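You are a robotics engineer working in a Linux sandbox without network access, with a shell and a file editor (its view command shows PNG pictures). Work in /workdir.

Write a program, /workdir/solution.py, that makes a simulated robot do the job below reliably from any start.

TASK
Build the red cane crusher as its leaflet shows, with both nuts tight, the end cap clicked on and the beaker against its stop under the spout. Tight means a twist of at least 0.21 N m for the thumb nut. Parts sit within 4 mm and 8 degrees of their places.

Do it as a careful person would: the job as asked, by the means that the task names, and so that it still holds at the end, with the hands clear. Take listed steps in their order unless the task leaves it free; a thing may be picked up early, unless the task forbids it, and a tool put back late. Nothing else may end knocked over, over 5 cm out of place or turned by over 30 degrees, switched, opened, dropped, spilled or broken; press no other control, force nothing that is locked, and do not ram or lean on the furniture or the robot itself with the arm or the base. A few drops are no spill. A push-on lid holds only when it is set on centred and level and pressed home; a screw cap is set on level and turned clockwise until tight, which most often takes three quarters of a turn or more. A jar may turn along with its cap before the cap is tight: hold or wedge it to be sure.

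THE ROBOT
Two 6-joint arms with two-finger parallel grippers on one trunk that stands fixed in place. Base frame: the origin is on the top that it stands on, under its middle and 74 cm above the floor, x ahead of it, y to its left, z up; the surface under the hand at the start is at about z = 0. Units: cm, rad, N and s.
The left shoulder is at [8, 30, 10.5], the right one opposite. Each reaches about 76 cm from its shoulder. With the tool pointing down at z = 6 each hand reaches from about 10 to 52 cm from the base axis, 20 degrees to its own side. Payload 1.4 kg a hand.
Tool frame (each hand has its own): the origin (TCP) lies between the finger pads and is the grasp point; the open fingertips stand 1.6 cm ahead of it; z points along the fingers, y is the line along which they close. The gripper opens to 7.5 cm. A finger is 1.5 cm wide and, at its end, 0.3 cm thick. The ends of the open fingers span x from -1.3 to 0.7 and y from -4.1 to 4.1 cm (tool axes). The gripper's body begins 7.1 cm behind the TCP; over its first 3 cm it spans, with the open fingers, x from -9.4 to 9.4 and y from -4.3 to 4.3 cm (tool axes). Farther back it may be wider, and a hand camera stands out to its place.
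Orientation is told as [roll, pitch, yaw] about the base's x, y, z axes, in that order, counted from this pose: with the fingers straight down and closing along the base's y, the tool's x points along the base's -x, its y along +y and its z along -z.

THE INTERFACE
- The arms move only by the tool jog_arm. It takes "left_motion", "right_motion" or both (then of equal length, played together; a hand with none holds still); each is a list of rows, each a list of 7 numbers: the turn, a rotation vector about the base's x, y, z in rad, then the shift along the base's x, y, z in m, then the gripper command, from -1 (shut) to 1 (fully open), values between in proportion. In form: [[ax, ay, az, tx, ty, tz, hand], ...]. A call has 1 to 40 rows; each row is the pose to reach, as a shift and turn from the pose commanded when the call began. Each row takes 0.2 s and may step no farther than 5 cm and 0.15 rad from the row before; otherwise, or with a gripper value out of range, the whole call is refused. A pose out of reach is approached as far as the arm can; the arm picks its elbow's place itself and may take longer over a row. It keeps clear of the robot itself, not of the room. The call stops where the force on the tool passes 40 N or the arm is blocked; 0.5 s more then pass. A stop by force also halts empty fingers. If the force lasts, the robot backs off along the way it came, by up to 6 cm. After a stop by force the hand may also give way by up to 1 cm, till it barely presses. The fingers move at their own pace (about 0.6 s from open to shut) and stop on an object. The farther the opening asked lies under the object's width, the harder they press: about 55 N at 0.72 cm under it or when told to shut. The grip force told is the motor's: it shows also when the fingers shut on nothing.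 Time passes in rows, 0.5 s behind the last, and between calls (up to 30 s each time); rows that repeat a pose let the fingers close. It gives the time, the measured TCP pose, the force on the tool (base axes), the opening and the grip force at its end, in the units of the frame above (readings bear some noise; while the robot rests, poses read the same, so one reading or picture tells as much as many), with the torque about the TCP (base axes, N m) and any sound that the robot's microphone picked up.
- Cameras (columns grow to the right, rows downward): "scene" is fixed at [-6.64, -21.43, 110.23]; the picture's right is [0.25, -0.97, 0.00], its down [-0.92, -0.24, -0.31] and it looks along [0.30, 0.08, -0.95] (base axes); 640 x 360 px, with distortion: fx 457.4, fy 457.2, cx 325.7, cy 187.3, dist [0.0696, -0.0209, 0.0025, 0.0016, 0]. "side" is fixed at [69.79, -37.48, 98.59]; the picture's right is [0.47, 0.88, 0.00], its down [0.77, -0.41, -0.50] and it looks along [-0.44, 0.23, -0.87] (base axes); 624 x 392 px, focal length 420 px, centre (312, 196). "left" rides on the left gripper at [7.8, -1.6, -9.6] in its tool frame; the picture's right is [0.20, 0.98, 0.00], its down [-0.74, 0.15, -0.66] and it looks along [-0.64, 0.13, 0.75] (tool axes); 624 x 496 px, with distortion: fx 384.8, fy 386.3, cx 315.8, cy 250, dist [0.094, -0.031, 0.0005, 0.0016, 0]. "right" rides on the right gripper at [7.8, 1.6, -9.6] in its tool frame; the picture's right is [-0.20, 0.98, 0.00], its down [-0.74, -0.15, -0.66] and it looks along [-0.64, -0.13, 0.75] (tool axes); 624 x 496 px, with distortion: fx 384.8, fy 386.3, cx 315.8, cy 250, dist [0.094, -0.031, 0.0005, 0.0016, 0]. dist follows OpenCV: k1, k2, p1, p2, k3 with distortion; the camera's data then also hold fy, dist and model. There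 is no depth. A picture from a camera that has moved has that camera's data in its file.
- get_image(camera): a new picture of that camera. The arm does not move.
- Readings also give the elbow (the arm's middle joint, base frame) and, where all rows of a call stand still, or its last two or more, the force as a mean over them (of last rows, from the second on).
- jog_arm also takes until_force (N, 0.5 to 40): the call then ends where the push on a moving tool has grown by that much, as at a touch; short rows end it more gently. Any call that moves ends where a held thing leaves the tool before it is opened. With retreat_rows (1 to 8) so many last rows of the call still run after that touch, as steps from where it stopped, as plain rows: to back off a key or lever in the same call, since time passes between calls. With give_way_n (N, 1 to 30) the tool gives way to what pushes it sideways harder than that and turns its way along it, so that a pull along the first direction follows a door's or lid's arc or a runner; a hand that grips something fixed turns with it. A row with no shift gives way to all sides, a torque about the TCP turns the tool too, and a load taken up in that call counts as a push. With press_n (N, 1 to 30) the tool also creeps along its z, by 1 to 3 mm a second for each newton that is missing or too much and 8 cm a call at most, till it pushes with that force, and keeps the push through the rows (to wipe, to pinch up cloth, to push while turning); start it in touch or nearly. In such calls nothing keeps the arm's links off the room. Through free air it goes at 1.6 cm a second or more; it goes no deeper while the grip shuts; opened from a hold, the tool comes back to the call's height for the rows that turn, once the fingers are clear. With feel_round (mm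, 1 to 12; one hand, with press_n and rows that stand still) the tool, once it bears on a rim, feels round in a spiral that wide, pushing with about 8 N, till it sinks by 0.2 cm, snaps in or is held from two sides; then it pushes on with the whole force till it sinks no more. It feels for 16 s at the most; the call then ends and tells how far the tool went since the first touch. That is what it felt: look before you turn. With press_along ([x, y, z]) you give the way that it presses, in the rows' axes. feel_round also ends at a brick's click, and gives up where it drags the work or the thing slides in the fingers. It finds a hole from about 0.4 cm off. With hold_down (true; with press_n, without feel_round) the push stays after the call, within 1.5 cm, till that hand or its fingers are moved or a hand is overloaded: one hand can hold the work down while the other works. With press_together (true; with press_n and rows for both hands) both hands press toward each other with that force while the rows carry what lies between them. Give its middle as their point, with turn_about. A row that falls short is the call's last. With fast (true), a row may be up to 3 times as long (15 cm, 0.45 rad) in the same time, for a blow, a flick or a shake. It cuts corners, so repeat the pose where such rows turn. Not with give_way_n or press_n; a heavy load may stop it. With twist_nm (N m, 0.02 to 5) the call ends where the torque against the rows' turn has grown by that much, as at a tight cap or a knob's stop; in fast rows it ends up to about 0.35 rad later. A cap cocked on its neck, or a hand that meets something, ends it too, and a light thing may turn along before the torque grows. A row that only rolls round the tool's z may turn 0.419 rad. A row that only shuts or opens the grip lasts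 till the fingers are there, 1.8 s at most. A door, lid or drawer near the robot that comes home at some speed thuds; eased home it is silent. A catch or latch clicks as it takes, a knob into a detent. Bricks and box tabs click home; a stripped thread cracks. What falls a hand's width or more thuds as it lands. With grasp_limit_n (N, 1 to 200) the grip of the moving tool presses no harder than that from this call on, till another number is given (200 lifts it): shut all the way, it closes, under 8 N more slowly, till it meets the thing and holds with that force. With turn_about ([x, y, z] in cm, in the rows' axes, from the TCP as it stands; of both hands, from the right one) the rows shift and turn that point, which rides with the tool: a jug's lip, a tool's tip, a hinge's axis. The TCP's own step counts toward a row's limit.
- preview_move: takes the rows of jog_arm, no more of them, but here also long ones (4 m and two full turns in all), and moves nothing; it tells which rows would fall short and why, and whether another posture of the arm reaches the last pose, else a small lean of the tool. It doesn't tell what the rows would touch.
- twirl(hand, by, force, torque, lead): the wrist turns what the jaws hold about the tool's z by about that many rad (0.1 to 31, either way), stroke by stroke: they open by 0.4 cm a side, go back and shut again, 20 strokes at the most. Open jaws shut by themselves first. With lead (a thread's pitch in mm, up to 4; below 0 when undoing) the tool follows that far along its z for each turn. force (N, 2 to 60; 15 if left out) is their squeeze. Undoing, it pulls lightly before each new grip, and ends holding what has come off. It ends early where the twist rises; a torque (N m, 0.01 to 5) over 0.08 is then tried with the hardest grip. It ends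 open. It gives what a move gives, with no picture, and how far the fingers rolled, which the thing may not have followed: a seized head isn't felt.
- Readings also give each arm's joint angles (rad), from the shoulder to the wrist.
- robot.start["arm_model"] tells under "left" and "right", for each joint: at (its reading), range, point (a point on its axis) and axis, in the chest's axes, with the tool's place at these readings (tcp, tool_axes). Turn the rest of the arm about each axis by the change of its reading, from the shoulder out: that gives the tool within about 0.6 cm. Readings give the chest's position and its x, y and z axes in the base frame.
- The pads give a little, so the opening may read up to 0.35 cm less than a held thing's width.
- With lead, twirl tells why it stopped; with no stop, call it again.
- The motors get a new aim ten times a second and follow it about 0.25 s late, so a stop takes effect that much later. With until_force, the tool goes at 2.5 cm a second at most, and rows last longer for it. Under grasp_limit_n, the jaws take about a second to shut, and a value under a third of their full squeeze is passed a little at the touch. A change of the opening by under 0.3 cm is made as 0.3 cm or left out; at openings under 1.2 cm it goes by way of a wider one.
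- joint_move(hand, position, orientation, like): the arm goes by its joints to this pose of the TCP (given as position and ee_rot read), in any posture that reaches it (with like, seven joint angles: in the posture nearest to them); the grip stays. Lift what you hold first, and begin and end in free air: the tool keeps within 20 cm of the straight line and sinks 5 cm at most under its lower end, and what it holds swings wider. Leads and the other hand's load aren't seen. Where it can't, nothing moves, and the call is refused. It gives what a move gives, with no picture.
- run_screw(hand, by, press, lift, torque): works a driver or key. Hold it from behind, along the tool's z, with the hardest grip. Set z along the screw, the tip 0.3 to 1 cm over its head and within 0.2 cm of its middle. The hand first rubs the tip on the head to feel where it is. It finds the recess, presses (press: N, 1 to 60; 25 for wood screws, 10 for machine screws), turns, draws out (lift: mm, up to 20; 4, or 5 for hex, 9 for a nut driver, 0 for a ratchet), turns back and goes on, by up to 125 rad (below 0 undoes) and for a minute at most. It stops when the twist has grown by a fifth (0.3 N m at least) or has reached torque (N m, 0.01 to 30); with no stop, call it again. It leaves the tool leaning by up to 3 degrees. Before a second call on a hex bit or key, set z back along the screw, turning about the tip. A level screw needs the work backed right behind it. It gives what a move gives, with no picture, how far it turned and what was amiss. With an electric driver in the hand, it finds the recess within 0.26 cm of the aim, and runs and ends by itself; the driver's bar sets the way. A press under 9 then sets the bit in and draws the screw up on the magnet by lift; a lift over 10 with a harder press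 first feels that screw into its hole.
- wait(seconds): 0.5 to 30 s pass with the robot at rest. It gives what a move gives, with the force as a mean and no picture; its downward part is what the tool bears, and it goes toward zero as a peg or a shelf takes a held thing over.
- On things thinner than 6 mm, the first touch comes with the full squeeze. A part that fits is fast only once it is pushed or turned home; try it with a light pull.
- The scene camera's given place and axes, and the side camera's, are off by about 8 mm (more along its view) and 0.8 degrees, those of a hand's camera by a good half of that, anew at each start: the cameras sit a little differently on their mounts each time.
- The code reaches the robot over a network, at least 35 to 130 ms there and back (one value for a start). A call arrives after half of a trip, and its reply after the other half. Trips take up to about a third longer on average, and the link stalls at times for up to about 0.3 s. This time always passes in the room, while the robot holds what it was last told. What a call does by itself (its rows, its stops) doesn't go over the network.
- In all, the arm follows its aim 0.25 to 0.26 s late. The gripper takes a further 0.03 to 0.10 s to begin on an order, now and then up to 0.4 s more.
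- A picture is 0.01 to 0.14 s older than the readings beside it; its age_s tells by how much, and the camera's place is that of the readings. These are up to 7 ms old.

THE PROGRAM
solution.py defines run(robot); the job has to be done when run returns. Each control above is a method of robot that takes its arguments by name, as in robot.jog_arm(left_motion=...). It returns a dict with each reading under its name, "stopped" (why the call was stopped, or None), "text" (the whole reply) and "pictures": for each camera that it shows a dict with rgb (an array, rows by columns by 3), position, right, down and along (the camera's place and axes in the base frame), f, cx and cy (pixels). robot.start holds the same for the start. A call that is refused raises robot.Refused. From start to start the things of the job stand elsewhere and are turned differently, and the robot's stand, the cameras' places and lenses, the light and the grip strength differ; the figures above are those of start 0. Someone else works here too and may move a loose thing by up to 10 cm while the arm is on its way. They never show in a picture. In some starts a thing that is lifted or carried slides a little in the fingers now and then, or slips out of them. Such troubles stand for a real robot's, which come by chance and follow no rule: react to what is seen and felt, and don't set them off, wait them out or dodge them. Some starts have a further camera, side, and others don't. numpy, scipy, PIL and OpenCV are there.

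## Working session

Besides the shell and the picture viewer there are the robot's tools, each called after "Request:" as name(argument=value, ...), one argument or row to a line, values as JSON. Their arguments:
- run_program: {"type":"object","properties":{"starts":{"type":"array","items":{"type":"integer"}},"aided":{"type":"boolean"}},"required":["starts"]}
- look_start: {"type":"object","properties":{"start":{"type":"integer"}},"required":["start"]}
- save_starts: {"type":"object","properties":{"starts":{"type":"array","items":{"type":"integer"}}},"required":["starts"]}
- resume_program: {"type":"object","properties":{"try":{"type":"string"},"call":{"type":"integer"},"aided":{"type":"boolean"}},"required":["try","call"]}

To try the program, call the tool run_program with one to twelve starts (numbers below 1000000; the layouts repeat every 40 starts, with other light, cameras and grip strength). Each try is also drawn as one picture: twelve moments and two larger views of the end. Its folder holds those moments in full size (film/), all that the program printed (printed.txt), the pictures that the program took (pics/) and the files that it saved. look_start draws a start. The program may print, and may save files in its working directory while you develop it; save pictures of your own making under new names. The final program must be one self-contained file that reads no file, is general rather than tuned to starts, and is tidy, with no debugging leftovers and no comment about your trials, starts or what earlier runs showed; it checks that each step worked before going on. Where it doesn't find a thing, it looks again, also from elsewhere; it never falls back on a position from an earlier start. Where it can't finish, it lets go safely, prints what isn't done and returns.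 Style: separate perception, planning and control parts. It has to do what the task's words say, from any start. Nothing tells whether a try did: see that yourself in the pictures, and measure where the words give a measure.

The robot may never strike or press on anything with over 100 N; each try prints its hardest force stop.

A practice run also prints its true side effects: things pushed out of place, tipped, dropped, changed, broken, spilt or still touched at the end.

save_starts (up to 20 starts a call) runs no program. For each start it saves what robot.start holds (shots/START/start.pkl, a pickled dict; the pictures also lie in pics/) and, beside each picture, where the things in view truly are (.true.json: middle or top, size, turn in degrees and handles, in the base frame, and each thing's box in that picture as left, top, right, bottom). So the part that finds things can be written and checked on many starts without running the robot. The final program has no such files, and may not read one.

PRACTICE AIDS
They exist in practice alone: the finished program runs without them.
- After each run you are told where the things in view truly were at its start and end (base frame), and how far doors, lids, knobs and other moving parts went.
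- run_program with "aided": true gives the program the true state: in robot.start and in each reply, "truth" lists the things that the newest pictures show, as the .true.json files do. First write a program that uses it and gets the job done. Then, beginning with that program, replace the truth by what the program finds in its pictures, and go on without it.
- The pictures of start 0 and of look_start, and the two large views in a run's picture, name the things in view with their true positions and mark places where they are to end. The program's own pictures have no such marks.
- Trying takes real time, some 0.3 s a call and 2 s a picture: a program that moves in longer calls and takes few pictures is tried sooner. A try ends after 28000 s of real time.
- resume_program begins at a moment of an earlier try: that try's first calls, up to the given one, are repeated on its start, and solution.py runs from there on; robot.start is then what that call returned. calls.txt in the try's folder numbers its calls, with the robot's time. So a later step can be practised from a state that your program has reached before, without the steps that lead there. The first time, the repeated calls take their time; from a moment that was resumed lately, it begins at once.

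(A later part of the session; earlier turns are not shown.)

```bash
cd /workdir; sed -n '/^class Scene/,$p' src/f_find.py
```

```text
class Scene:
    """What stands on the table. `boards` and `stands` hold shapes with their frames."""
    base: Part = None
    wood: tuple = None
    boards: list = field(default_factory=list)
    stands: list = field(default_factory=list)
    clutter: list = field(default_factory=list)
    parts: list = field(default_factory=list)

    def things(self, without):
        return [part for part in [self.base] + self.parts if part and part not in without]

    def fixtures(self):
        return self.clutter + [s.moved(frame.at) for shape, frame in self.boards + self.stands for s in shape.rough]

    def solids(self, without=()):
        return self.fixtures() + [s for part in self.things(without) for s in part.solids()]

    def screens(self, without=()):
        """The solids that surely hide what lies behind them."""
        return ([s.moved(frame.at) for shape, frame in self.stands for s in shape.rough[:1] + shape.rough[2:]]
                + [s.moved(frame.at) for shape, frame in self.boards for s in shape.fine[1:]]
                + [s for part in self.things(without) for s in part.screens()])

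    def fitted(self, seat):
        return next((part for part in self.parts if part.seat is seat), None)

    def loose(self, kind):
        return [part for part in self.parts if part.kind is kind and not part.seat]

    def missing(self):
        return [kind for kind, count in COUNTS.items() if sum(part.kind is kind for part in self.parts) < count]

    def walls(self):
        """The tall solids that stay where they are."""
        return [solid for solid in self.solids(self.parts) + TRUNK[:-1] if solid.at[2, 3] + solid.half[2] > 3.2]

    def is_open(self, point, in_nook):
        """Whether a point lies clear of the walls and before the leaflets, or else in the nook behind one."""
        for _, frame in self.stands:
            x, y, _ = carry(inverse(frame.at), point)
            if abs(y) < 22 and (x > 0 if abs(yaw_of(frame.at)) < 1 else x < (7 if in_nook else 18)):
                return False
        return min(solid.distance(point) for solid in self.walls()) > 0.5

    def floors(self, below):
        """The boxes, lower than a height, on whose tops parts may lie."""
        boxes = [solid.moved(frame.at) for shape, frame in self.boards for solid in shape.rough if not solid.round]
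        boxes += [shape.rough[1].moved(frame.at) for shape, frame in self.stands] + self.base.solids()[:3:2]
        boxes += [part.solids()[0] for part in self.parts if part.kind is PLATE]
        return [box for box in boxes if box.at[2, 3] + box.half[2] < below]

    def ground(self, points, below=2.5):
        """The heights of the surfaces under points."""
        heights = np.zeros(np.shape(points)[:-1])
        for box in self.floors(below):
            over = np.all(np.abs(carry(inverse(box.at), points)[..., :2]) < box.half[:2], -1)
            heights = np.maximum(heights, over * (box.at[2, 3] + box.half[2]))
        return heights

    def levels(self, point, within, below=2.5):
        """The heights of the surfaces near a point."""
        around = heading(np.arange(24) * np.pi / 12) * np.linspace(0, within, 5)[:, None, None]
        return np.unique(self.ground(point + around.reshape(-1, 3), below).round(2))


def grounded(scene, kind, at):
    """A part's pose, set on the level under it if it nearly stands there."""
    if abs(at[2, 2]) > np.cos(4.5 * DEG):
        at = turn_about(carry(at, kind.shape.middle), rot_onto(at[:3, 2], np.sign(at[2, 2]) * Z)) @ at
    corners = carry(at, kind.corners)
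    lowest = corners[corners[:, 2] < corners[:, 2].min() + 0.05].mean(0)
    gap = min(corners[:, 2].min() - scene.levels(lowest, 6.0 if kind is PLATE else 1.5, lowest[2] + 0.5), key=abs)
    return shifted(at, -gap * Z) if abs(gap) < 0.35 else at


def best_views(pictures, point, size, count, screens):
    """The pictures that show a place best."""
    probes = point + size * np.r_[np.eye(3)[:2], -np.eye(3)[:2], [0 * Z]]

    def merit(picture):
        seen = picture.shows(probes)
        seen[seen] = unhidden(probes[seen], picture.eye(), screens)
        return seen.mean() ** 2 / norm(picture.eye() - point) * min(1.0, 0.3 + unit(picture.eye() - point)[2])

    merits = {picture: merit(picture) for picture in pictures if picture.faces(point, size)}
    return [picture for picture in sorted(merits, key=merits.get, reverse=True) if merits[picture] > 0.003][:count]


def find_fixtures(scene, pictures):
    """Adds the two boards, the three leaflet stands and other large things to the scene."""
    y = scene.base.frame.at[1, 3]
    chart, screens = Chart((-6, 72), (y - 85, y + 95), 0.5), scene.screens()
    tints, seen = overview(pictures, scene.wood, chart, [0.0, BOARD_TOP], screens)

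    def placed(shape, starts, span):
        views = best_views(pictures, carry(starts[0], shape.middle), 12, 10, ())
        shifts = lattice(*[np.arange(-half, half + 0.1, 0.15) for half in span], [0])
        at = max((seek(shape, start @ spin(turn), views[:6], shifts, screens) for start in starts
                  for turn in np.arange(-3, 3.1) * DEG), key=lambda found: found[0])[1]
        at = max((seek(shape, at @ spin(turn), views, shifts[norm(shifts) < 1], screens)
                  for turn in np.arange(-1, 1.1, 0.5) * DEG), key=lambda found: found[0])[1]
        return refine(shape, at, views, screens, doubt([1e-4, 1e-4, 0.03], [1, 1, 0.01]), (3, 3, 3, 2.5, 2))[1:]

    pale = np.minimum(tints["pale"][1], 0.6) * (1 - tints["red"][1]) + 0.5 * tints["red"][1]
    for side, shape in BOARDS.items():
        spans = [(y + middle * side - 3.5, y + middle * side + 3.5) for middle in (31, 25, 37)]
        starts = [find_rectangle(chart, pale, (14, 14), np.arange(-21, 22, 1.5) * DEG, (16, 38), ys)[1] for ys in spans]
        fit, frame = placed(shape, starts, (1, 1))
        if fit > 0.3:
            scene.boards.append((shape, frame))
    odd, grey = (cv2.morphologyEx(tints[tint][0], cv2.MORPH_OPEN, disc(1.5 / chart.pitch)) for tint in ("odd", "grey"))
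    wall = np.maximum.accumulate(grey * (chart.places[..., 0] > 42), 0)
    for turn, middle, inner in ((0, y + 9, y + 9), (np.pi, y + 56, y + 48), (np.pi, y - 38, y - 32)):
        at = find_rectangle(chart, wall, (4, 11), np.arange(-12, 13) * DEG, (46, 60), (inner - 1, inner + 1), 1.5)[1]
        at = at @ pose((-4, middle - inner, 0))
        fit, frame = 0.0, None
        for back in (0, 3, -3, 6):
            if fit < 0.42:
                starts = [at @ pose((back + (17.2 if turn else 0), along, 0)) @ spin(turn) for along in (0, -4, 4)]
                fit, frame = max(placed(STAND, starts, (1.5, 2.2)), (fit, frame), key=lambda found: found[0])
        scene.stands.append((STAND, frame))
        if fit < 0.3:
            scene.clutter.append(block((-0.5, 18), (-27, 27), (0, 27)).moved(at))
    known = scene.solids() + TRUNK
    far = (np.abs(chart.places[..., 1] - y) > 50) & (seen[0] > 0.1)
    far &= np.min([solid.distance(chart.points(0.1)) for solid in known], 0) > 2
    large = cv2.morphologyEx(np.uint8((odd > 0.6) & far & (chart.places[..., 0] < 44)), cv2.MORPH_OPEN, disc(8))
    for outline in cv2.findContours(large, cv2.RETR_EXTERNAL, cv2.CHAIN_APPROX_SIMPLE)[0]:
        centre, size, angle = cv2.minAreaRect(np.float32(outline[:, 0, ::-1] * chart.pitch + chart.low))
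        at = pose((*centre, 0)) @ spin(angle * DEG)
        scene.clutter += [Solid(at, np.r_[np.array(size) / 2 + rim, top], False) for rim, top in ((0, 9), (3, 1.5))]


def guesses(scene, kind, spot, upright):
    """Poses in which a kind may lie at a spot, each with the shifts over which to seek it."""
    below = spot[2] + 0.3 if kind.shape.size < 3 else 2.5
    for tilt in kind.rests:
        flat = tilt % 180 == 0
        if upright == (flat and kind.fold != 1):
            axes = rot_about(X, tilt * DEG)
            extent = norm(((kind.corners - kind.shape.middle) @ axes.T)[:, :2]).max()
            span = 1.0 if extent < 1.8 else 1.6 if extent < 3.9 else 4.5
            steps = np.arange(-span, span + 0.01, 0.1 if span < 1.5 else 0.16)
            shifts = lattice(steps, steps, [0] if upright else scene.levels(spot, extent, below))
            if upright:
                shifts[:, 2] = scene.ground(spot + shifts, below)
            level = shifts[:, 2].mean()
            count = 1 if upright else int(9 * extent ** 0.85 * (1 if flat else min(1, abs(tilt) / 60)))
            for angle, own in lattice(np.arange(count) * 2 * np.pi / count, np.arange(3 if kind.fold > 1 else 1)):
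                turned = rot_about(Z, angle) @ axes @ rot_about(Z, own * 10 * DEG)
                yield tilt, kind.resting(turned, spot, level), shifts - level * Z


def polish(shape, at, pictures, screens, bonus):
    """A better pose near a rough one, sought by turning the shape about one axis after the other."""
    shifts, step = lattice(*[np.arange(-0.6, 0.61, 0.1)] * 3), min(0.7 / shape.size, 0.2)
    for axis, turns in ((Z, (-1, 0, 1)), (None, (-2, -1, 0, 1, 2)), (Z, (-0.5, 0, 0.5))):
        axis = unit(np.cross(Z, at[:3, 2] + 0.01 * X)) if axis is None else axis
        turned = [turn_about(carry(at, shape.middle), rot(axis * turn * step)) @ at for turn in turns]
        at = max((seek(shape, each, pictures, shifts, screens, bonus) for each in turned), key=lambda f: f[0])[1]
    return at


@dataclass(order=True)
class Match:
    """A part that may lie somewhere: the evidence for it, and how well it agrees with the pictures."""
    evidence: float = -np.inf
    fit: float = 0.0
    part: Part = field(default=None, compare=False)


def judge(scene, kind, at, views, screens, cov):
    """A kind's match with views, settled from a rough pose."""
    weight, fit, frame = refine(kind.shape, at, views, screens, cov, (3, 3, 2.5, 2))
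    tinted = sum(cover(kind, scene.wood, frame.at, picture, 1).max() for picture in views)
    return Match((fit - 0.4) * weight + 0.7 * tinted, fit + 0.7 * tinted / (weight + 20), Part(kind, frame))


def identify(scene, pictures, spot, kinds, upright):
    """The best match of the kinds, upright or else, with what lies at a spot."""
    screens = [solid for solid in scene.screens() if solid.distance(spot) < 22]
    views = best_views(pictures, spot, 2.0, 5, screens)
    bonuses = {kind: functools.partial(cover, kind, scene.wood) for kind in kinds}
    tried = [(*seek(kind.shape, at, views[:3 if kind.shape.size < 3 else 2], shifts, screens, bonuses[kind]), kind, tilt)
             for kind in kinds if len(views) > 1 for tilt, at, shifts in guesses(scene, kind, spot, upright)]
    cov = doubt(3 * DEG, [0.4, 0.4, 0.1]) if upright else doubt(6 * DEG, 0.4)
    chosen, best = [], Match()
    for _, at, kind, tilt in sorted(tried, key=lambda entry: -entry[0]):
        if len(chosen) < (3 if upright else 5) and chosen.count((kind, tilt)) < 2:
            chosen.append((kind, tilt))
            if not upright:
                at = polish(kind.shape, at, views[:3], screens, bonuses[kind])
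            best = max(best, judge(scene, kind, at, views, screens, cov))
    if not upright and best.part and best.part.kind in ROLLS:
        either_way = best.part.frame.at @ turn_about(4.45 * Z, rot_about(X, np.array([0, np.pi])))
        best = max(judge(scene, kind, at, views, screens, cov) for kind in kinds if kind in ROLLS for at in either_way)
    return best


def sign_maps(scene, pictures, chart, on_crusher):
    """Maps of the signs of parts, each as (sign, levels, values on them, least value of a peak, distance of peaks).
    Beside the tints, the signs are the ribs of a lying roll and the plumb sides of a thin sleeve or a thick roll."""
    plain = [0.9, 2.3, 3.3, 4.2] + [8.8, 17.9] * on_crusher
    levels, asides = np.array([(z, 0) for z in plain] + [(3, 0.94), (5.5, 0.94), (8, 0.94), (9.3, 0.59), (10.7, 0.59),
                                                         (3.7, 2.1), (6.3, 2.1)]).T
    tints, seen = overview(pictures, scene.wood, chart, levels, scene.screens(scene.parts), asides)
    tints = {tint: values * ramp(seen, 0, 0.8) for tint, values in tints.items()}

    def blurred(values, blur):
        return cv2.GaussianBlur(values, (0, 0), blur / chart.pitch)

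    def opened(values, radius):
        return cv2.morphologyEx(values, cv2.MORPH_OPEN, disc(radius / chart.pitch))

    searches = [("brass", [0, 1], 0.1, 0.5), ("black", [0, 1], 0.15, 0.7), ("red", [1], 0.25, 2.0), ("grey", [1, 2], 0.18, 0.9)]
    searches += [(tint, [k], 0.25, 0.5) for tint in ("brass", "black") for k in (4, 5)] * on_crusher
    for tint, picked, least, blur in searches:
        maps = [blurred(values, blur) for values in tints[tint][picked]]
        yield tint, levels[picked], [each - 0.9 * opened(each, min(5 * blur, 7.0)) for each in maps], least, 3 * blur
    yield "ribbed", [2.5] * 2, [blurred(opened(blurred(each, 0.5), 1.2), 0.7) for each in tints["ribbed"][2:4]], 0.15, 3.0
    sleeve, shaft, body = (blurred(each.mean(0), 0.18) for each in np.split(tints["plumb"][-7:], (3, 5)))
    yield "thin", [5.5], [sleeve], 0.42, 2.0
    yield "thick", [5.5], [np.sqrt(shaft * body)], 0.38, 3.0


def by_a_foot(point):
    """Whether a point lies where the bolts of an arm's foot may pass for parts."""
    return min(solid.distance(point * [1, 1, 0]) for solid in FOOT_PLATES) < 2


def spots_in(scene, pictures, xs, ys, on_crusher=False):
    """Places that show a sign of a part, the clearest first, as (sign, point)."""
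    chart, spots = Chart(xs, ys, 0.33), []
    for sign, levels, maps, least, apart in sign_maps(scene, pictures, chart, on_crusher):
        for place, value in chart.peaks(np.max(maps, 0), least, apart):
            point = np.r_[place, levels[np.argmax([chart.read(values, place) for values in maps])]]
            if scene.is_open(point, sign != "grey") and point[2] - scene.ground(point, point[2]) < 6.1:
                if sign == "red":
                    zone = [(middle - 8, middle + 8) for middle in place]
                    point[:2] = find_rectangle(chart, maps[0], (10, 3), np.arange(0, 180, 10) * DEG, *zone)[1][:2, 3]
                by_foot = sign != "brass" and by_a_foot(point)
                spots.append((value * {"brass": 2.0, "ribbed": 0.8}.get(sign, 1.0) * (0.3 if by_foot else 1), sign, point))
    return [spot[1:] for spot in sorted(spots, key=lambda spot: -spot[0])]


def kinds_at(scene, sign, spot):
    """The missing kinds that may lie at a spot which no known part takes up."""
    if any(solid.distance(spot) < 0.9 for part in scene.parts for solid in part.solids()):
        return []
    return [kind for kind in scene.missing() if sign in kind.signs]


def has_room(scene, part):
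    """Whether such a part is missing, and nothing known stands where it does."""
    inside = carry(part.frame.at, part.kind.balls[:, :3])
    return (part.kind in scene.missing() and inside[:, 2].min() > 0 and scene.is_open(part.middle(), True)
            and all(solid.distance(inside).min() > -0.1 for solid in scene.walls() + scene.floors(2.5))
            and all(solid.distance(part.middle()) > 0.5 for other in scene.parts for solid in other.solids()))


def accept(scene, match, fit, evidence):
    """Adds a match's part to the scene if it is good enough and has room there."""
    part = match.part
    if match.fit > fit and match.evidence > evidence and has_room(scene, part):
        part.frame = Frame(grounded(scene, part.kind, part.frame.at), doubt(3 * DEG, 0.2))
        scene.parts.append(part)
        log("ok", part.kind.name, part.middle(), round(match.evidence), match.fit, round(np.arccos(0.999999 * part.frame.at[2, 2]) / DEG))
        return True
    return False


def find_plain_parts(scene, pictures, xs, ys, on_crusher=False):
    """Adds the missing parts that pictures of a zone show beyond doubt. Returns the spots at which others may lie."""
    spots = spots_in(scene, pictures, xs, ys, on_crusher)
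    for sign, spot in spots[:80]:
        kinds = kinds_at(scene, sign, spot)
        if kinds and sign != "ribbed":
            match = identify(scene, pictures, spot, kinds, sign != "red")
            accept(scene, match, 0.62 if sign in ("thin", "thick") else 0.72, 70)
    return spots
```

```bash
cd /workdir; cat dev/pics.py | head -30; cat dev/state.py; grep -n "^def " dev/lib.py; python3 - <<'EOF'
import pickle,numpy as np
for s in (0,18):
    d=pickle.load(open(f'/workdir/runs/027_start{s}/scene.pkl','rb'))
    for a in d['stands']: print(s,np.round(a[:3,3],1),round(np.degrees(np.arctan2(a[1,0],a[0,0])),1))
EOF
grep -n "^STAND" -B3 -A10 src/c_shape.py; grep "inspect\|^ok" runs/027_start18/log.txt | head -48 | sed -e 's/  */ /g;s/\[ /[/g;s/ \]/]/g' | tail -34
```

```text
# pics.py RUN n1 n2 ... [-s scale] [-c cols] [-z x0 y0 x1 y1]: pictures of a run by call number
import sys,glob,pickle,os,cv2,numpy as np
sys.path.insert(0,'/workdir/tmp')
from mont import mont
a=sys.argv[1:];run=a.pop(0);sc=.5;cols=4;z=None;ns=[]
while a:
    x=a.pop(0)
    if x=='-s': sc=float(a.pop(0))
    elif x=='-c': cols=int(a.pop(0))
    elif x=='-z': z=[int(a.pop(0)) for _ in range(4)]
    else: ns.append(int(x))
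meta=pickle.load(open(f'/workdir/runs/{run}/meta.pkl','rb'))
d=f'/workdir/runs/{run}/keep';d=d if os.path.isdir(d) else d[:-4]+'pics'
files=[f for f in sorted(glob.glob(d+'/*.png'),key=lambda f:int(os.path.basename(f).split('_')[0])) if not os.path.basename(f).startswith('000')]
files=files[len(files)-len(meta):]
ims=[]
for n in ns:
    k=min(range(len(meta)),key=lambda i:abs(meta[i]['n']-n));im=np.ascontiguousarray(cv2.imread(files[k])[::-1,::-1])
    if z: im=np.ascontiguousarray(im[z[1]:z[3],z[0]:z[2]])
    im=(255*(im/255.)**.8).astype(np.uint8);cv2.putText(im,str(meta[k]['n']),(5,25),0,.8,(0,255,255),2);ims.append(im)
mont(ims,cols,'/workdir/tmp/a.png',sc)
# a Fake worker in the state of a run's checkpoint
exec(open('/workdir/dev/fake.py').read().replace("__name__=='__main__'","False"))
def state(f):
    st=pickle.load(open(glob.glob('/workdir/runs/'+f+'*.pkl')[0],'rb'));K={k.name:k for k in COUNTS};W=Fake(None);S=W.scene=unpack_scene(st);W.unseen=[];W.floor=0.
    for h in HANDS: W.arms[h].values=st['values'][h];W.drive.asked[h]=st['drive']['asked'][h];W.drive.width[h]=st['drive']['readings'][h+'_opening']
    W.drive.wish=st['drive']['wish'];W.done=st['more']['done']
    S.parts=[Part(K[n],Frame(a,c,S.base.frame if k is not None else None),None if k is None else SEATS[k]) for n,a,c,k in st['full']]
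    W.held={h:Part(K[n],Frame(a,c,Frame(W.drive.tool(h)@W.arms[h].mount(),None))) for h,(n,a,c,k) in st['held'].items()};return W
11:def rpy(e): return Rotation.from_euler('xyz',e).as_matrix()@TOOL_DOWN
12:def old(run):
19:def oldpic(d,M,cov=doubt(.12*DEG,.05)):
22:def models(): return {h:Arm(h) for h in HANDS}
23:def showm(M):
25:def loadK(s):
33:def tri(obs):
38:def draw(o,size=300,pad=1.15,mark=True,r=12):
45:def survey(run,M=None):
55:def sheet(P,cols=6,scale=.42,out='/workdir/tmp/a.png'):
60:def calib(run):
66:def reball(P,M):
68:def tbase(s):
70:def anchored(s):
73:def gauge(s,b):
75:def crops(P,x,n=3,half=9,size=380):
82:def unpack_scene(d):
86:def run_truth(run):
91:def compare(s,S,T):
100:def stage1(run,n=45):
114:def runpic(run,n,values,load={}):
0 [50.   0.3  0. ] 5.0
0 [66.6 49.8 -0. ] -179.9
0 [ 66.8 -44.4   0. ] -179.7
18 [49.  -6.1  0. ] -3.6
18 [65.2 38.6 -0. ] 179.4
18 [ 64.3 -55.4   0. ] 179.1
210-TILE = block((-14, 14), (-14, 14), (0, BOARD_TOP))
211-BOARDS = {1: Shape([TILE] + [tube(1.6, BOARD_TOP, 2.9, 0.66, (9.05, y)) for y in (-8.5, 0, 8.5)], pitch=0.3),
212-          -1: Shape([TILE], [TILE] + [block((6.3, 13.7), (y - 0.5, y + 0.5), (1.2, 2.2)) for y in (-5, 5)], pitch=0.3)}
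213:STAND = _stand_shape()
214-
215-
216-@dataclass(eq=False)
217-class Seat:
218-    """A part's place in the base's frame, to which it comes from the direction `out`. On its way it enters or passes
219-    something at each of the distances in `gates`, and it falls the last `drop` on its own. `shaft` is the seat of the
220-    roll over whose shaft it goes."""
221-    kind: Kind
222-    place: tuple
223-    gates: tuple
inspect [43.59 -2.47 0.9] 48 3 bush 117.05 0.87
inspect [17.19 -61.87 2.3] 51 3 gear 276.96 0.81
ok gear [16.99 -62.45 2.09] 277 0.81 29
inspect [24.12 -53.95 2.3] 53 4 gear 407.22 0.86
ok gear [24.19 -53.69 2.2] 407 0.86 0
inspect [37.98 -33.82 2.3] 56 3 gear 312.28 0.86
ok gear [38.03 -33.75 1.86] 312 0.86 21
inspect [47.88 -23.26 3.3] 59 3 crank 136.63 0.76
inspect [49.53 4.46 3.3] 61 3 crank 99.58 0.65
inspect [20.82 -19.96 2.3] 64 3 bush -13.38 0.33
inspect [49.86 12.05 3.3] 66 3 crank 136.32 0.72
inspect [25.44 -22.6 2.3] 66 3 bush 16.0 0.5
inspect [50.19 24.92 2.3] 69 3 short roll -1.67 0.39
inspect [28.08 -36.13 2.3] 70 3 crank 375.2 1.03
ok crank [29.09 -38.09 4.5] 375 1.03 0
inspect [52.17 -44.05 2.3] 73 4 short roll -25.77 0.34
inspect [25.77 -7.09 2.5] 76 3 short roll -16.67 0.34
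inspect [47.88 -16.99 3.3] 77 3 short roll 98.88 0.92
inspect [51.84 22.94 2.5] 77 4 short roll -13.16 0.36
inspect [46.23 -18.97 2.5] 77 4 short roll 24.97 0.45
inspect [47.88 9.08 2.5] 77 4 short roll 42.85 0.48
inspect [3. -42.4 2.3] 80 3 short roll 23.84 0.45
inspect [22.8 -16.99 2.5] 80 3 short roll 11.87 0.56
inspect [16.2 18.65 2.5] 83 4 short roll -74.0 0.19
inspect [43.59 -2.53 0.9] 107 4 bush 143.68 0.84
inspect [20.82 -19.69 2.3] 107 3 bush -12.5 0.34
inspect [25.77 -22. 2.3] 107 3 bush 15.93 0.5
inspect [49.86 11. 2.3] 107 4 short roll 89.82 0.64
inspect [49.86 25.19 2.3] 107 3 short roll -4.47 0.38
inspect [57.78 24.53 2.3] 109 4 short roll -103.07 0.21
inspect [50.52 -44.11 2.3] 109 4 short roll -97.67 0.21
inspect [25.44 -6.82 2.5] 109 3 short roll -15.91 0.33
inspect [8.28 42.35 2.5] 112 3 short roll 89.17 0.64
inspect [47.88 -17.05 2.3] 112 3 short roll 75.77 0.94
```

```bash
cd /workdir; python3 -c "
import cv2,numpy as np
ims=[cv2.imread('runs/027_start%d/film.png'%s)[620:980,:640] for s in (18,22,12,31)]
cv2.imwrite('tmp/a.png',np.vstack([np.hstack(ims[:2]),np.hstack(ims[2:])]))"
```

```text
(no output)
```

View /workdir/tmp/a.png

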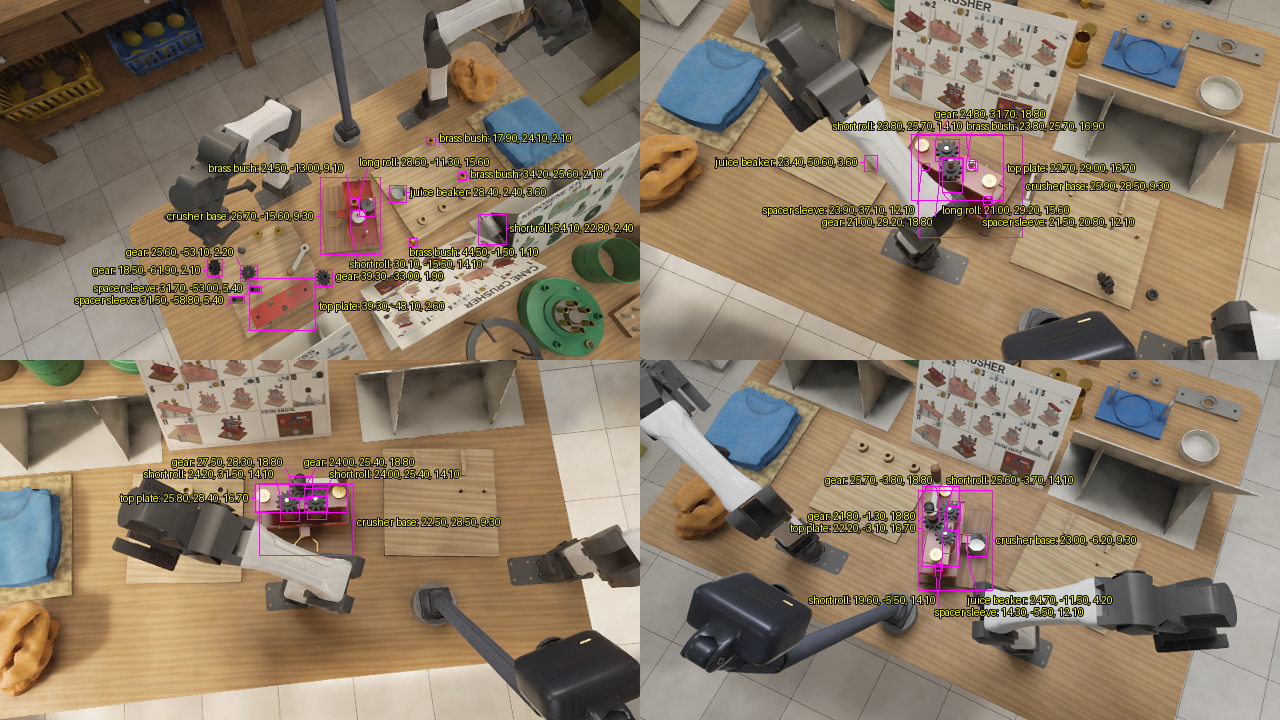

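```bash
cd /workdir; cat > tmp/q2.py <<'EOF'
import json,glob
for s in range(40):
    T={}
    for f in glob.glob(f'shots/{s}/pics/*.true.json')+glob.glob(f'shots/{s}/*.true.json'):
        d=json.load(open(f));d=d if isinstance(d,list) else next(v for v in d.values() if isinstance(v,list))
        for t in d:
            m=t.get('middle') or t.get('top');T[(t.get('name') or t.get('what'),tuple(m))]=t
    out=[]
    for (n,m),t in T.items():
        if 'base' in n: b=m
    for (n,m),t in T.items():
        if ('roll' in n and m[2]<5) or (m[0]>44 and 'plate' not in n) or m[0]<12 or ('sleeve' in n and m[2]<4) or('beaker' in n and m[2]<3):
            out.append('%s(%.0f,%.0f,%.1f)'%(n.split()[0][:5] if 'roll' in n else n.split()[-1],m[0],m[1]-b[1],m[2]))
    print(s,len(T),'b(%.0f,%.0f)'%tuple(b[:2]),' '.join(out))
EOF
python3 tmp/q2.py
```

```text
Traceback (most recent call last):
  File "/workdir/tmp/q2.py", line 7, in <module>
    m=t.get('middle') or t.get('top');T[(t.get('name') or t.get('what'),tuple(m))]=t
                                                                        ~~~~~^^^
TypeError: 'NoneType' object is not iterable
```

```bash
cd /workdir; f=$(ls shots/0/pics/*.true.json | head -1); head -c 600 $f; sed -n 86,99p dev/lib.py
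```

```text
{"time_s": 0.0, "things": [{"name": "crusher base", "centre": [24.2, -6.3, 9.3], "size": [23.0, 18.0, 18.6], "yaw": 106.0, "tilt": 0, "foot_top_z": [0.0, 18.6]}, {"name": "juice beaker", "centre": [32.4, 13.6, 3.6], "size": [5.0, 5.0, 4.8], "yaw": 36.0, "tilt": 0, "foot_top_z": [1.2, 6.0]}, {"name": "brass bush", "centre": [18.2, 31.8, 2.1], "size": [2.5, 2.5, 1.7], "yaw": -159.0, "tilt": 0, "foot_top_z": [1.2, 2.9]}, {"name": "brass bush", "centre": [20.4, 13.2, 2.1], "size": [2.5, 2.5, 1.7], "yaw": 0.0, "tilt": 0, "foot_top_z": [1.2, 2.9]}, {"name": "brass bush", "centre": [28.6, 20.8, 2.1],def run_truth(run):
    T={}
    for m in pickle.load(open(f'/workdir/runs/{run}/meta.pkl','rb')):
        for t in m['truth'] or []: T.setdefault((t['name'],tuple(np.round(t['centre']))),t)
    return list(T.values())
def compare(s,S,T):
    G=gauge(s,S.base.frame.at);bad=[];seen=set()
    for t in T:
        k=TN.get(t['name'])
        if k:
            c=carry(G,t['centre']);c=[(norm(p.middle()-c),np.arccos(.999999*p.frame.at[2,2])/DEG,i) for i,p in enumerate(S.parts) if p.kind is k]
            e,tl,i=min(c) if c else (99,0,-1);seen.add(i)
            if e>.8 or abs(tl-t['tilt'])>8: bad.append(f"{t['name']}@{t['centre']}/{t['tilt']:.0f}: {e:.1f},{tl:.0f}")
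    return bad,[f'{p.kind.name}@{p.middle().round()}' for i,p in enumerate(S.parts) if i not in seen]
```

```bash
cd /workdir; cat > tmp/q2.py <<'EOF'
import json,glob
for s in range(40):
    T={}
    for f in glob.glob(f'shots/{s}/pics/*.true.json'):
        for t in json.load(open(f))['things']: T[(t['name'],tuple(t['centre']))]=t
    out=[]
    for (n,m),t in T.items():
        if 'base' in n: b=m
    for (n,m),t in T.items():
        if ('roll' in n and m[2]<5) or (m[0]>44 and 'plate' not in n) or m[0]<12 or ('sleeve' in n and m[2]<4) or('beaker' in n and t['tilt']>20) or ('plate' in n and t['tilt']>5):
            out.append('%s(%.0f,%.0f,%.1f/%d)'%(n.split()[0][:5] if 'roll' in n else n.split()[-1],m[0],m[1]-b[1],m[2],t['tilt']))
    print(s,len(T),'b(%.0f,%.0f)'%tuple(b[:2]),' '.join(out))
EOF
python3 tmp/q2.py
```

```text
0 16 b(24,-6) short(48,15,2.1/90)
1 16 b(25,-6) 
2 16 b(34,21) bush(49,44,1.2/180) long(7,24,2.2/90)
3 16 b(28,4) long(48,31,2.2/90)
4 16 b(35,-5) short(42,14,2.1/90)
5 16 b(27,-7) long(46,20,2.1/90)
6 16 b(28,22) 
7 16 b(27,-16) short(44,49,2.2/90)
8 16 b(29,-6) short(34,14,2.2/91)
9 16 b(29,23) short(8,21,2.1/90)
10 16 b(22,11) bush(46,52,0.9/180)
11 16 b(22,-6) short(31,29,3.3/90)
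12 16 b(22,28) long(42,13,2.1/90)
13 16 b(29,13) 
14 16 b(33,3) short(48,28,2.2/90)
15 16 b(26,-6) bush(45,14,1.0/71) long(50,30,2.1/90) short(45,32,3.3/90)
16 16 b(29,-18) bush(46,47,0.9/180) short(30,26,3.3/90) short(32,14,3.1/98)
17 16 b(31,-16) bush(48,34,1.0/171) short(29,42,3.3/90)
18 16 b(27,-16) bush(44,14,1.1/78) short(54,38,2.4/90)
19 16 b(31,-6) long(49,30,2.1/94)
20 16 b(28,-3) beaker(32,16,3.3/27)
21 16 b(30,-7) bush(49,34,1.0/172)
22 16 b(26,28) bush(8,36,0.9/180)
23 16 b(27,8) bush(44,40,2.1/0) long(7,49,2.2/90) short(48,28,2.1/90)
24 16 b(22,-9) long(47,22,2.1/90) short(34,9,2.1/90)
25 16 b(23,0) 
26 16 b(30,-17) 
27 16 b(27,-18) long(18,9,2.3/88)
28 16 b(27,2) 
29 16 b(26,-8) bush(46,40,1.1/73) bush(44,24,2.1/0)
30 16 b(27,4) long(30,54,2.2/90) short(9,45,2.2/90)
31 16 b(23,-6) short(35,52,2.1/90)
32 16 b(24,11) long(51,33,2.1/90)
33 16 b(24,3) bush(45,34,2.1/0)
34 16 b(26,-7) long(34,40,3.3/90) short(35,48,2.5/104)
35 16 b(30,13) 
36 16 b(28,13) short(55,38,2.4/90)
37 16 b(30,22) beaker(28,16,3.2/25) short(34,54,2.2/90)
38 16 b(31,3) short(54,42,2.4/90)
39 16 b(28,4) short(30,52,2.1/90)
```

```bash
cd /workdir; sed -n 38,44p dev/lib.py; sed -n 75,85p dev/lib.py; sed -n 114,130p dev/lib.py; grep -n "def _stand_shape" -A22 src/c_shape.py; sed -n '/^def seek/,/^def refine/p' src/*.py | head -60
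```

```text
def draw(o,size=300,pad=1.15,mark=True,r=12):
    pts,px,n,w=o.lay();c=(px.min(0)+px.max(0))/2;half=max(12,(px.max(0)-px.min(0)).max()/2*pad);k=size/2/half
    M=np.array([[-k,0,size/2+k*c[0]],[0,-k,size/2+k*c[1]]]);im=cv2.warpAffine((255*(o.picture.rgb[:,:,::-1]/255.)**0.8).astype(np.uint8),M,(size,size),flags=cv2.INTER_CUBIC)
    if mark:
        for p in px@M[:,:2].T+M[:,2]: cv2.circle(im,tuple(np.round(p*16).astype(int)),r,(255,255,0),-1,cv2.LINE_AA,4)
    return im

def crops(P,x,n=3,half=9,size=380):
    x=np.array(x,float);c=[p for p in P if p.shows(x+np.array([[0,0,0],[2,2,0],[-2,-2,0],[2,-2,0],[-2,2,0]]),15).all()];c.sort(key=lambda p:norm(p.eye()-x));out=[]
    for p in c[:n]:
        px,d=p.project(x);k=size/2/(half*p.focal[0]/d)
        out.append(cv2.warpAffine((255*(p.rgb[:,:,::-1]/255.)**0.8).astype(np.uint8),np.array([[-k,0,size/2+k*px[0]],[0,-k,size/2+k*px[1]]]),(size,size),flags=cv2.INTER_CUBIC))
    return out+[np.zeros((size,size,3),np.uint8)]*(n-len(out))
TN={'brass bush':BUSH,'short roll':SHORT_ROLL,'long roll':LONG_ROLL,'spacer sleeve':SLEEVE,'top plate':PLATE,'gear':GEAR,'juice beaker':BEAKER,'thumb nut':NUT,'crank':CRANK,'end cap':CAP}
def unpack_scene(d):
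    K={k.name:k for k in COUNTS};S=Scene(Part(BASE,Frame(d['base'],None)),d['wood'] if isinstance(d['wood'],tuple) else tuple(tuple(d['wood'][h]) for h in HANDS))
    S.boards=[(BOARDS[k],Frame(a,None)) for k,a in d['boards']];S.stands=[(STAND,Frame(a,None)) for a in d['stands']];S.clutter=[Solid(*c) for c in d['clutter']]
    S.parts=[Part(K[n],Frame(grounded(S,K[n],a),doubt(3*DEG,.2))) for n,a in d['parts']];return S
def runpic(run,n,values,load={}):
    """a run's picture by call number, placed by calibrated arms"""
    meta=pickle.load(open(f'/workdir/runs/{run}/meta.pkl','rb'));files=sorted(glob.glob(f'/workdir/runs/{run}/keep/*.png'),key=lambda f:int(os.path.basename(f).split('_')[0]))[-len(meta):]
    k=[m['n'] for m in meta].index(n);m=meta[k];L=m['last'];M=models()
    for h in HANDS: M[h].values=values[h]
    rd={h:NOM[h].joints_for(pose(L[h+'_position'],rpy(L[h+'_ee_rot']))) for h in HANDS};q={h:M[h].true_joints(rd[h],load.get(h,0)) for h in HANDS};h=m['cam']
    p=Picture(dict(m['lens'],rgb=cv2.imread(files[k])[:,:,::-1].copy()),h,rd[h],Frame(M[h].tool(q[h])@M[h].mount(),doubt(.2*DEG,.08)),[M[k].balls(q[k],hand_balls(k,L[k+'_opening'])) for k in HANDS])
    p.cams={k:M[k].tool(q[k])@M[k].mount() for k in HANDS};return p
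164:def _stand_shape():
165-    """A leaflet's stand: the card leans towards +x, over the foot sheet, on two gussets."""
166-    lean = pose(axes=rot_about(Y, 25.3 * DEG))
167-    card, sheet = block((0, 0.3), (-21.1, 21.1), (0, 29.6)).moved(lean), block((0, 17.2), (-21.1, 21.1), (0, 0.25))
168-    tip, top = np.array([16.1, 0, 0.25]), carry(lean, (0.3, 0, 23))
169-    slope = pose(tip, rot_onto(Z, unit(top - tip)))
170-    gussets = [block((-deep, 0), (y - 0.15, y + 0.15), (low, high)).moved(slope)
171-               for y in (-12.7, 12.7) for deep, low, high in ((13, -1, 9), (8.5, 9, 15), (4, 15, 21.4))]
172-    return Shape([card, sheet], [card, sheet] + gussets, pitch=0.5,
173-                 lines=[(top + y * Y, tip + y * Y, unit([1, 0, 0.3])) for y in (-12.7, 12.7)])
174-
175-
176-BASE = Kind("base", _base_shape())
177-BUSH = Kind("bush", Shape([tube(0.87, 0, 1.1, 0.63), tube(1.25, 1.1, 1.55, 0.63, smooth=True),
178-                           tube(1.25, 1.1, 1.7, 0.78)], [tube(0.87, 0, 1.1), tube(1.25, 1.1, 1.7)]),
179-            ("brass",), (0, 180, 71, 90), 0,
180-            [Grip((0, 0, 1.4), 2.5, past=(0.68, 0.18)), Grip((0, 0, 0.45), 1.74, past=(0.3, 0.5), effort=0.2),
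181-             Grip((0, 0, 1.4), 2.5, 1.3, past=(0.1, 0.1), effort=5.0)],
182-            ((0, 0), (71, 71), (103, 71)))
183-SHORT_ROLL = Kind("short roll", _roll_shape(11.3), ("grey", "black", "ribbed", "thick"), (0, 90), 0,
184-                  [Grip((0, 0, 5.0), 4.28, 0.0), Grip((0, 0, 6.4), 4.28, 0.4), Grip((0, 0, 9.3), 1.18, 0.0, effort=0.3),
185-                   Grip((0, 0, 3.2), 4.28, 1.25, effort=6.0), Grip((0, 0, 5.6), 4.28, 1.25, effort=6.0),
186-                   Grip((0, 0, 8.6), 1.18, effort=4.0), Grip((0, 0, 10.6), 1.18, effort=4.0)],
def seek(shape, at, pictures, shifts, screens=(), bonus=None):
    """The shift of a pose at which a shape's edges best meet the pictures': (evidence, shifted pose). `bonus` gives
    further scores for the shifts in a picture."""
    middle, frame, total = carry(at, shape.middle), Frame(at, None), np.zeros(len(shifts))
    for picture in pictures:
        pixels = picture.project(np.r_[[middle], middle + shifts])[0]
        offsets = pixels[1:] - pixels[0]
        step = 1 if np.abs(offsets).max() < 14 else 2
        reach = int(min(np.abs(offsets).max() + 2, BORDER) / step)
        scores, weight = Outline(picture, shape, frame, screens).scores(reach, step)
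        scores = (cv2.dilate(scores, None) + scores) / 2 + (bonus(at, picture, reach, step) if bonus else 0)
        total += sample(scores, (offsets / step + reach)[None])[0] - 0.2 * weight
    return total.max(), shifted(at, shifts[total.argmax()])


def refine(shape, at, pictures, screens, cov, reaches=(3, 2.5, 2)):
```

```bash
cd /workdir; cat >> dev/lib.py <<'EOF'
def runall(run,lo=0,hi=10**6,fixed=True):
    """scene after the survey and the pictures between two calls"""
    d=pickle.load(open(f'/workdir/runs/{run}/scene.pkl','rb'));S=unpack_scene(d)
    ns=[m['n'] for m in pickle.load(open(f'/workdir/runs/{run}/meta.pkl','rb')) if lo<=m['n']<=hi];P=[]
    for n in ns:
        p=runpic(run,n,d['values']);p.n=n;P.append(p)
    return S,P
def truth_in(run,S,name):
    s=int(run.split('start')[1])%40;G=gauge(s,S.base.frame.at)
    return [(carry(G,t['centre']),t['tilt'],t['yaw']) for t in pickle.load(open(f'/workdir/runs/{run}/meta.pkl','rb')) and run_truth(run) if name in t['name']]
EOF
cat > tmp/q3.py <<'EOF'
import sys;sys.path.insert(0,'dev')
from lib import *
rows=[]
for run,hi in (('027_start18',240),('027_start0',268)):
    S,P=runall(run,0,hi)
    t=[t for t in truth_in(run,S,'short roll') if t[0][0]>44][0];print(run,t)
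    rows.append(np.hstack(crops(P,t[0],5,9,360)))
    c=[p for p in P if p.shows(t[0][None]).all()];c.sort(key=lambda p:norm(p.eye()-t[0]));print([(p.n,p.eye().round().tolist()) for p in c[:5]])
cv2.imwrite('tmp/a.png',np.vstack(rows))
EOF
python3 tmp/q3.py
```

```text
027_start18 (array([53.73, 21.77,  2.41]), 90, -86.0)
[(145, [44.0, 18.0, 25.0]), (232, [42.0, 24.0, 24.0]), (230, [42.0, 24.0, 24.0]), (143, [46.0, 37.0, 22.0]), (139, [32.0, 15.0, 15.0])]
027_start0 (array([48.5 ,  8.53,  2.13]), 90, -5.0)
[(173, [39.0, 12.0, 23.0]), (139, [41.0, 12.0, 24.0]), (141, [30.0, -1.0, 21.0]), (137, [33.0, 21.0, 21.0]), (148, [22.0, 9.0, 22.0])]
```

View /workdir/tmp/a.png

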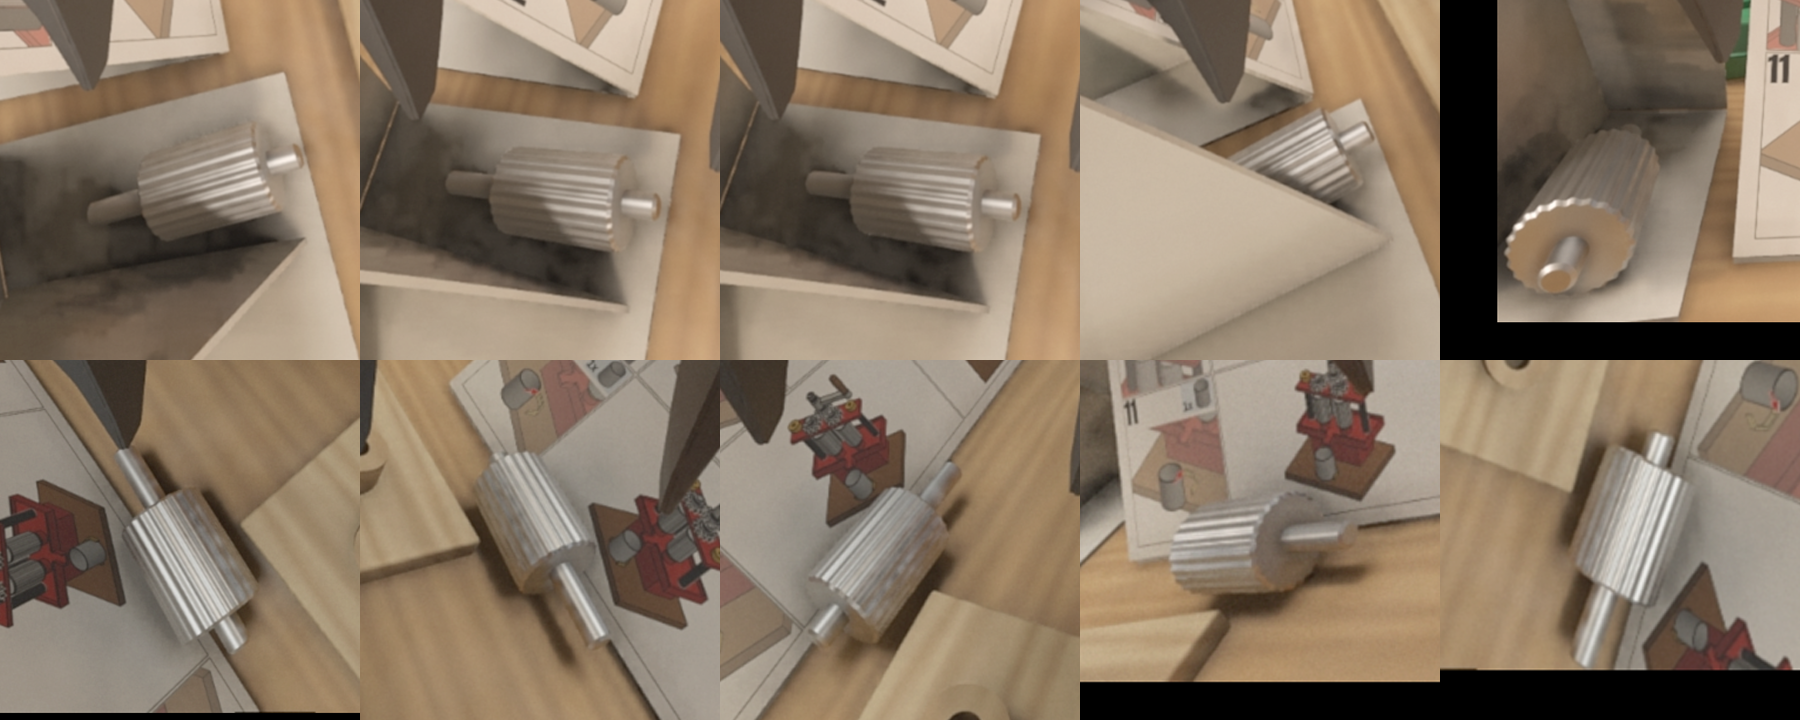

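```bash
cd /workdir; cat > tmp/q3.py <<'EOF'
import sys;sys.path.insert(0,'dev')
from lib import *
import time
rows=[]
for run,hi,spots in (('027_start18',160,[(50.19,24.92,2.3),(51.84,22.94,2.5),(53.7,21.8,2.4)]),('027_start0',180,[(47.22,9.76,2.5),(47.55,4.15,2.5),(48.5,8.5,2.2)])):
    S,P=runall(run,0,hi)
    for p in P: p.frame.cov=None if p.n<100 else p.frame.cov
    for sp in spots:
        sp=np.array(sp);t0=time.time()
        V=best_views(P,sp,2.0,5,S.screens())
        m=identify(S,P,sp,[SHORT_ROLL],False)
        print(run,sp,[p.n for p in V],m.part.middle().round(1),m.part.frame.at[:3,2].round(2),round(m.evidence),round(m.fit,2),has_room(S,m.part),'%.1f'%(time.time()-t0))
        ins=carry(m.part.frame.at,m.part.kind.balls[:,:3]);print('   ',ins[:,2].min().round(2),S.is_open(m.part.middle(),True),[round(s.distance(ins).min(),2) for s in S.walls()+S.floors(2.5) if s.distance(ins).min()<.5])
        rows.append(np.hstack([draw(Outline(p,SHORT_ROLL.shape,m.part.frame,S.screens()),250) if len(Outline(p,SHORT_ROLL.shape,m.part.frame,S.screens()).rows) else np.zeros((250,250,3),np.uint8) for p in V[:3]]))
cv2.imwrite('tmp/a.png',np.hstack([np.vstack(rows[:3]),np.vstack(rows[3:])]))
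EOF
python3 tmp/q3.py; sed -n '/^def refine/,/^def [a-z_]*(.*):$/p' src/d_sight.py | head -40;  sed -n '/^def cover/,/^@dataclass/p' src/f_find.py | head -40
```

```text
027_start18 [50.19 24.92  2.3 ] [141, 145, 143, 127, 61] [51.8 24.8  1.6] [ 0.99 -0.01  0.13] -52 0.3 True 1.3
    0.3 True [np.float64(0.11), np.float64(0.05)]
027_start18 [51.84 22.94  2.5 ] [145, 141, 139, 67, 61] [50.2 20.   0.2] [-0.98 -0.07 -0.18] -11 0.37 False 1.3
    -0.83 True [np.float64(-0.12)]
027_start18 [53.7 21.8  2.4] [145, 141, 139, 67, 61] [53.4 22.1  2.4] [ 1.    0.06 -0.01] 25 0.43 True 1.2
    1.48 True []
027_start0 [47.22  9.76  2.5 ] [139, 137, 141, 62, 64] [48.6  8.4  2.2] [-0.11 -0.99  0.03] 221 0.78 False 1.3
    1.19 False [np.float64(-2.14), np.float64(0.15)]
027_start0 [47.55  4.15  2.5 ] [173, 141, 116, 137, 146] [48.7  8.7  2. ] [-0.07 -1.   -0.03] 165 0.71 False 1.2
    1.05 False [np.float64(-2.09), np.float64(0.14)]
027_start0 [48.5  8.5  2.2] [139, 137, 141, 146, 62] [48.6  8.4  2.1] [-0.1  -0.99  0.02] 190 0.73 False 1.1
    1.12 False [np.float64(-2.05), np.float64(0.11)]
def refine(shape, at, pictures, screens, cov, reaches=(3, 2.5, 2)):
    """A shape's frame settled on pictures, with the weight of its edges and their agreement. The cameras give way as
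    far as they are in doubt, and are put back."""
    frame = Frame(at, cov)
    priors = {each: each.at for each in [frame] + [picture.frame for picture in pictures]}
    for part in (reaches[:2], reaches[2:]):
        outlines = [Outline(picture, shape, frame, screens) for picture in pictures]
        settle(outlines, priors, part, keep=False)
    fit, weight = agreement(outlines)
    for picture in pictures:
        picture.frame.at = priors[picture.frame]
    return weight, fit, frame


def cover(kind, wood, at, picture, reach=0, step=2):
    """For each shift in a picture, by how much a part's silhouette takes in more of its tint than the ring round it
    does, weighed like an edge of the ring's length."""
    hulls = [picture.project(carry(at, corners))[0] / step for corners in kind.hulls]
    low = np.concatenate(hulls).min(0) - 8 / step
    size = np.minimum(np.concatenate(hulls).max(0) + 8 / step - low, 400).astype(int) + 1
    inside = np.zeros(size[::-1], np.uint8)
    for pixels in hulls:
        cv2.fillConvexPoly(inside, cv2.convexHull(np.int32(8 * (pixels - low))), 1, shift=3)
    ring = cv2.dilate(inside, disc(6 / step)) - cv2.dilate(inside, disc(1 / step))
    *tints, clear = (cv2.warpAffine(tints_of(picture, wood)[k], np.c_[np.eye(2) / step, reach - low], size + 2 * reach)
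                     for k in [TINTS.index(tint) for tint in kind.signs[:2]] + [-1])
    (own, area), (near, rim) = ([cv2.matchTemplate(layer, zone, cv2.TM_CCORR) / 255 for layer in (np.max(tints, 0), clear)]
                                for zone in (inside, ring))
    return (own / (area + 5) - near / (rim + 5)) * rim * np.float32(step ** 2 / 25)


def overview(pictures, wood, chart, levels, screens=(), asides=0.0):
    """The mean tints that the pictures show at the chart's points on each level, and how well these are seen. Where a
    level's aside is not zero, a tint has to show so far to the left and to the right of a point."""
    sums = np.zeros((len(levels), *chart.places.shape[:2], len(TINTS) + 1), np.float32)
    for picture in pictures:
        eye = picture.eye()
        for level_sums, (z, aside) in zip(sums, np.broadcast(levels, asides)):
            rays = chart.points(z) - eye
            near = rays @ picture.frame.world()[:3, 2] > 0.65 * norm(rays)
            rays = rays[near]
            pixels = picture.project([eye + rays + step * unit(np.cross(rays, Z)) for step in {-aside, aside}])[0]
            weights = np.all((pixels > 2) & (pixels < picture.size - 3), (0, 2)) * np.minimum(1, 34 / norm(rays)) ** 2.5
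            weights *= ramp(-unit(rays)[:, 2], 0.2, 0.6)
            weights[weights > 0] *= unhidden(eye + rays[weights > 0], eye, screens)
            columns, rows = np.clip(np.round(pixels).astype(int), 0, picture.size - 1).T
            level_sums[near] += tints_of(picture, wood)[:, rows, columns].min(-1).T * (weights[:, None] / 255)
    return dict(zip(TINTS, np.moveaxis(sums[..., :-1] / (sums[..., -1:] + 0.03), -1, 0))), sums[..., -1]


def find_rectangle(chart, values, half, angles, xs, ys, band=2.0):
    """The best fit, and its pose, of a rectangle whose values are higher than those round it, with its middle within
    the given spans."""
    count = int((np.hypot(*half) + band) / chart.pitch)
```

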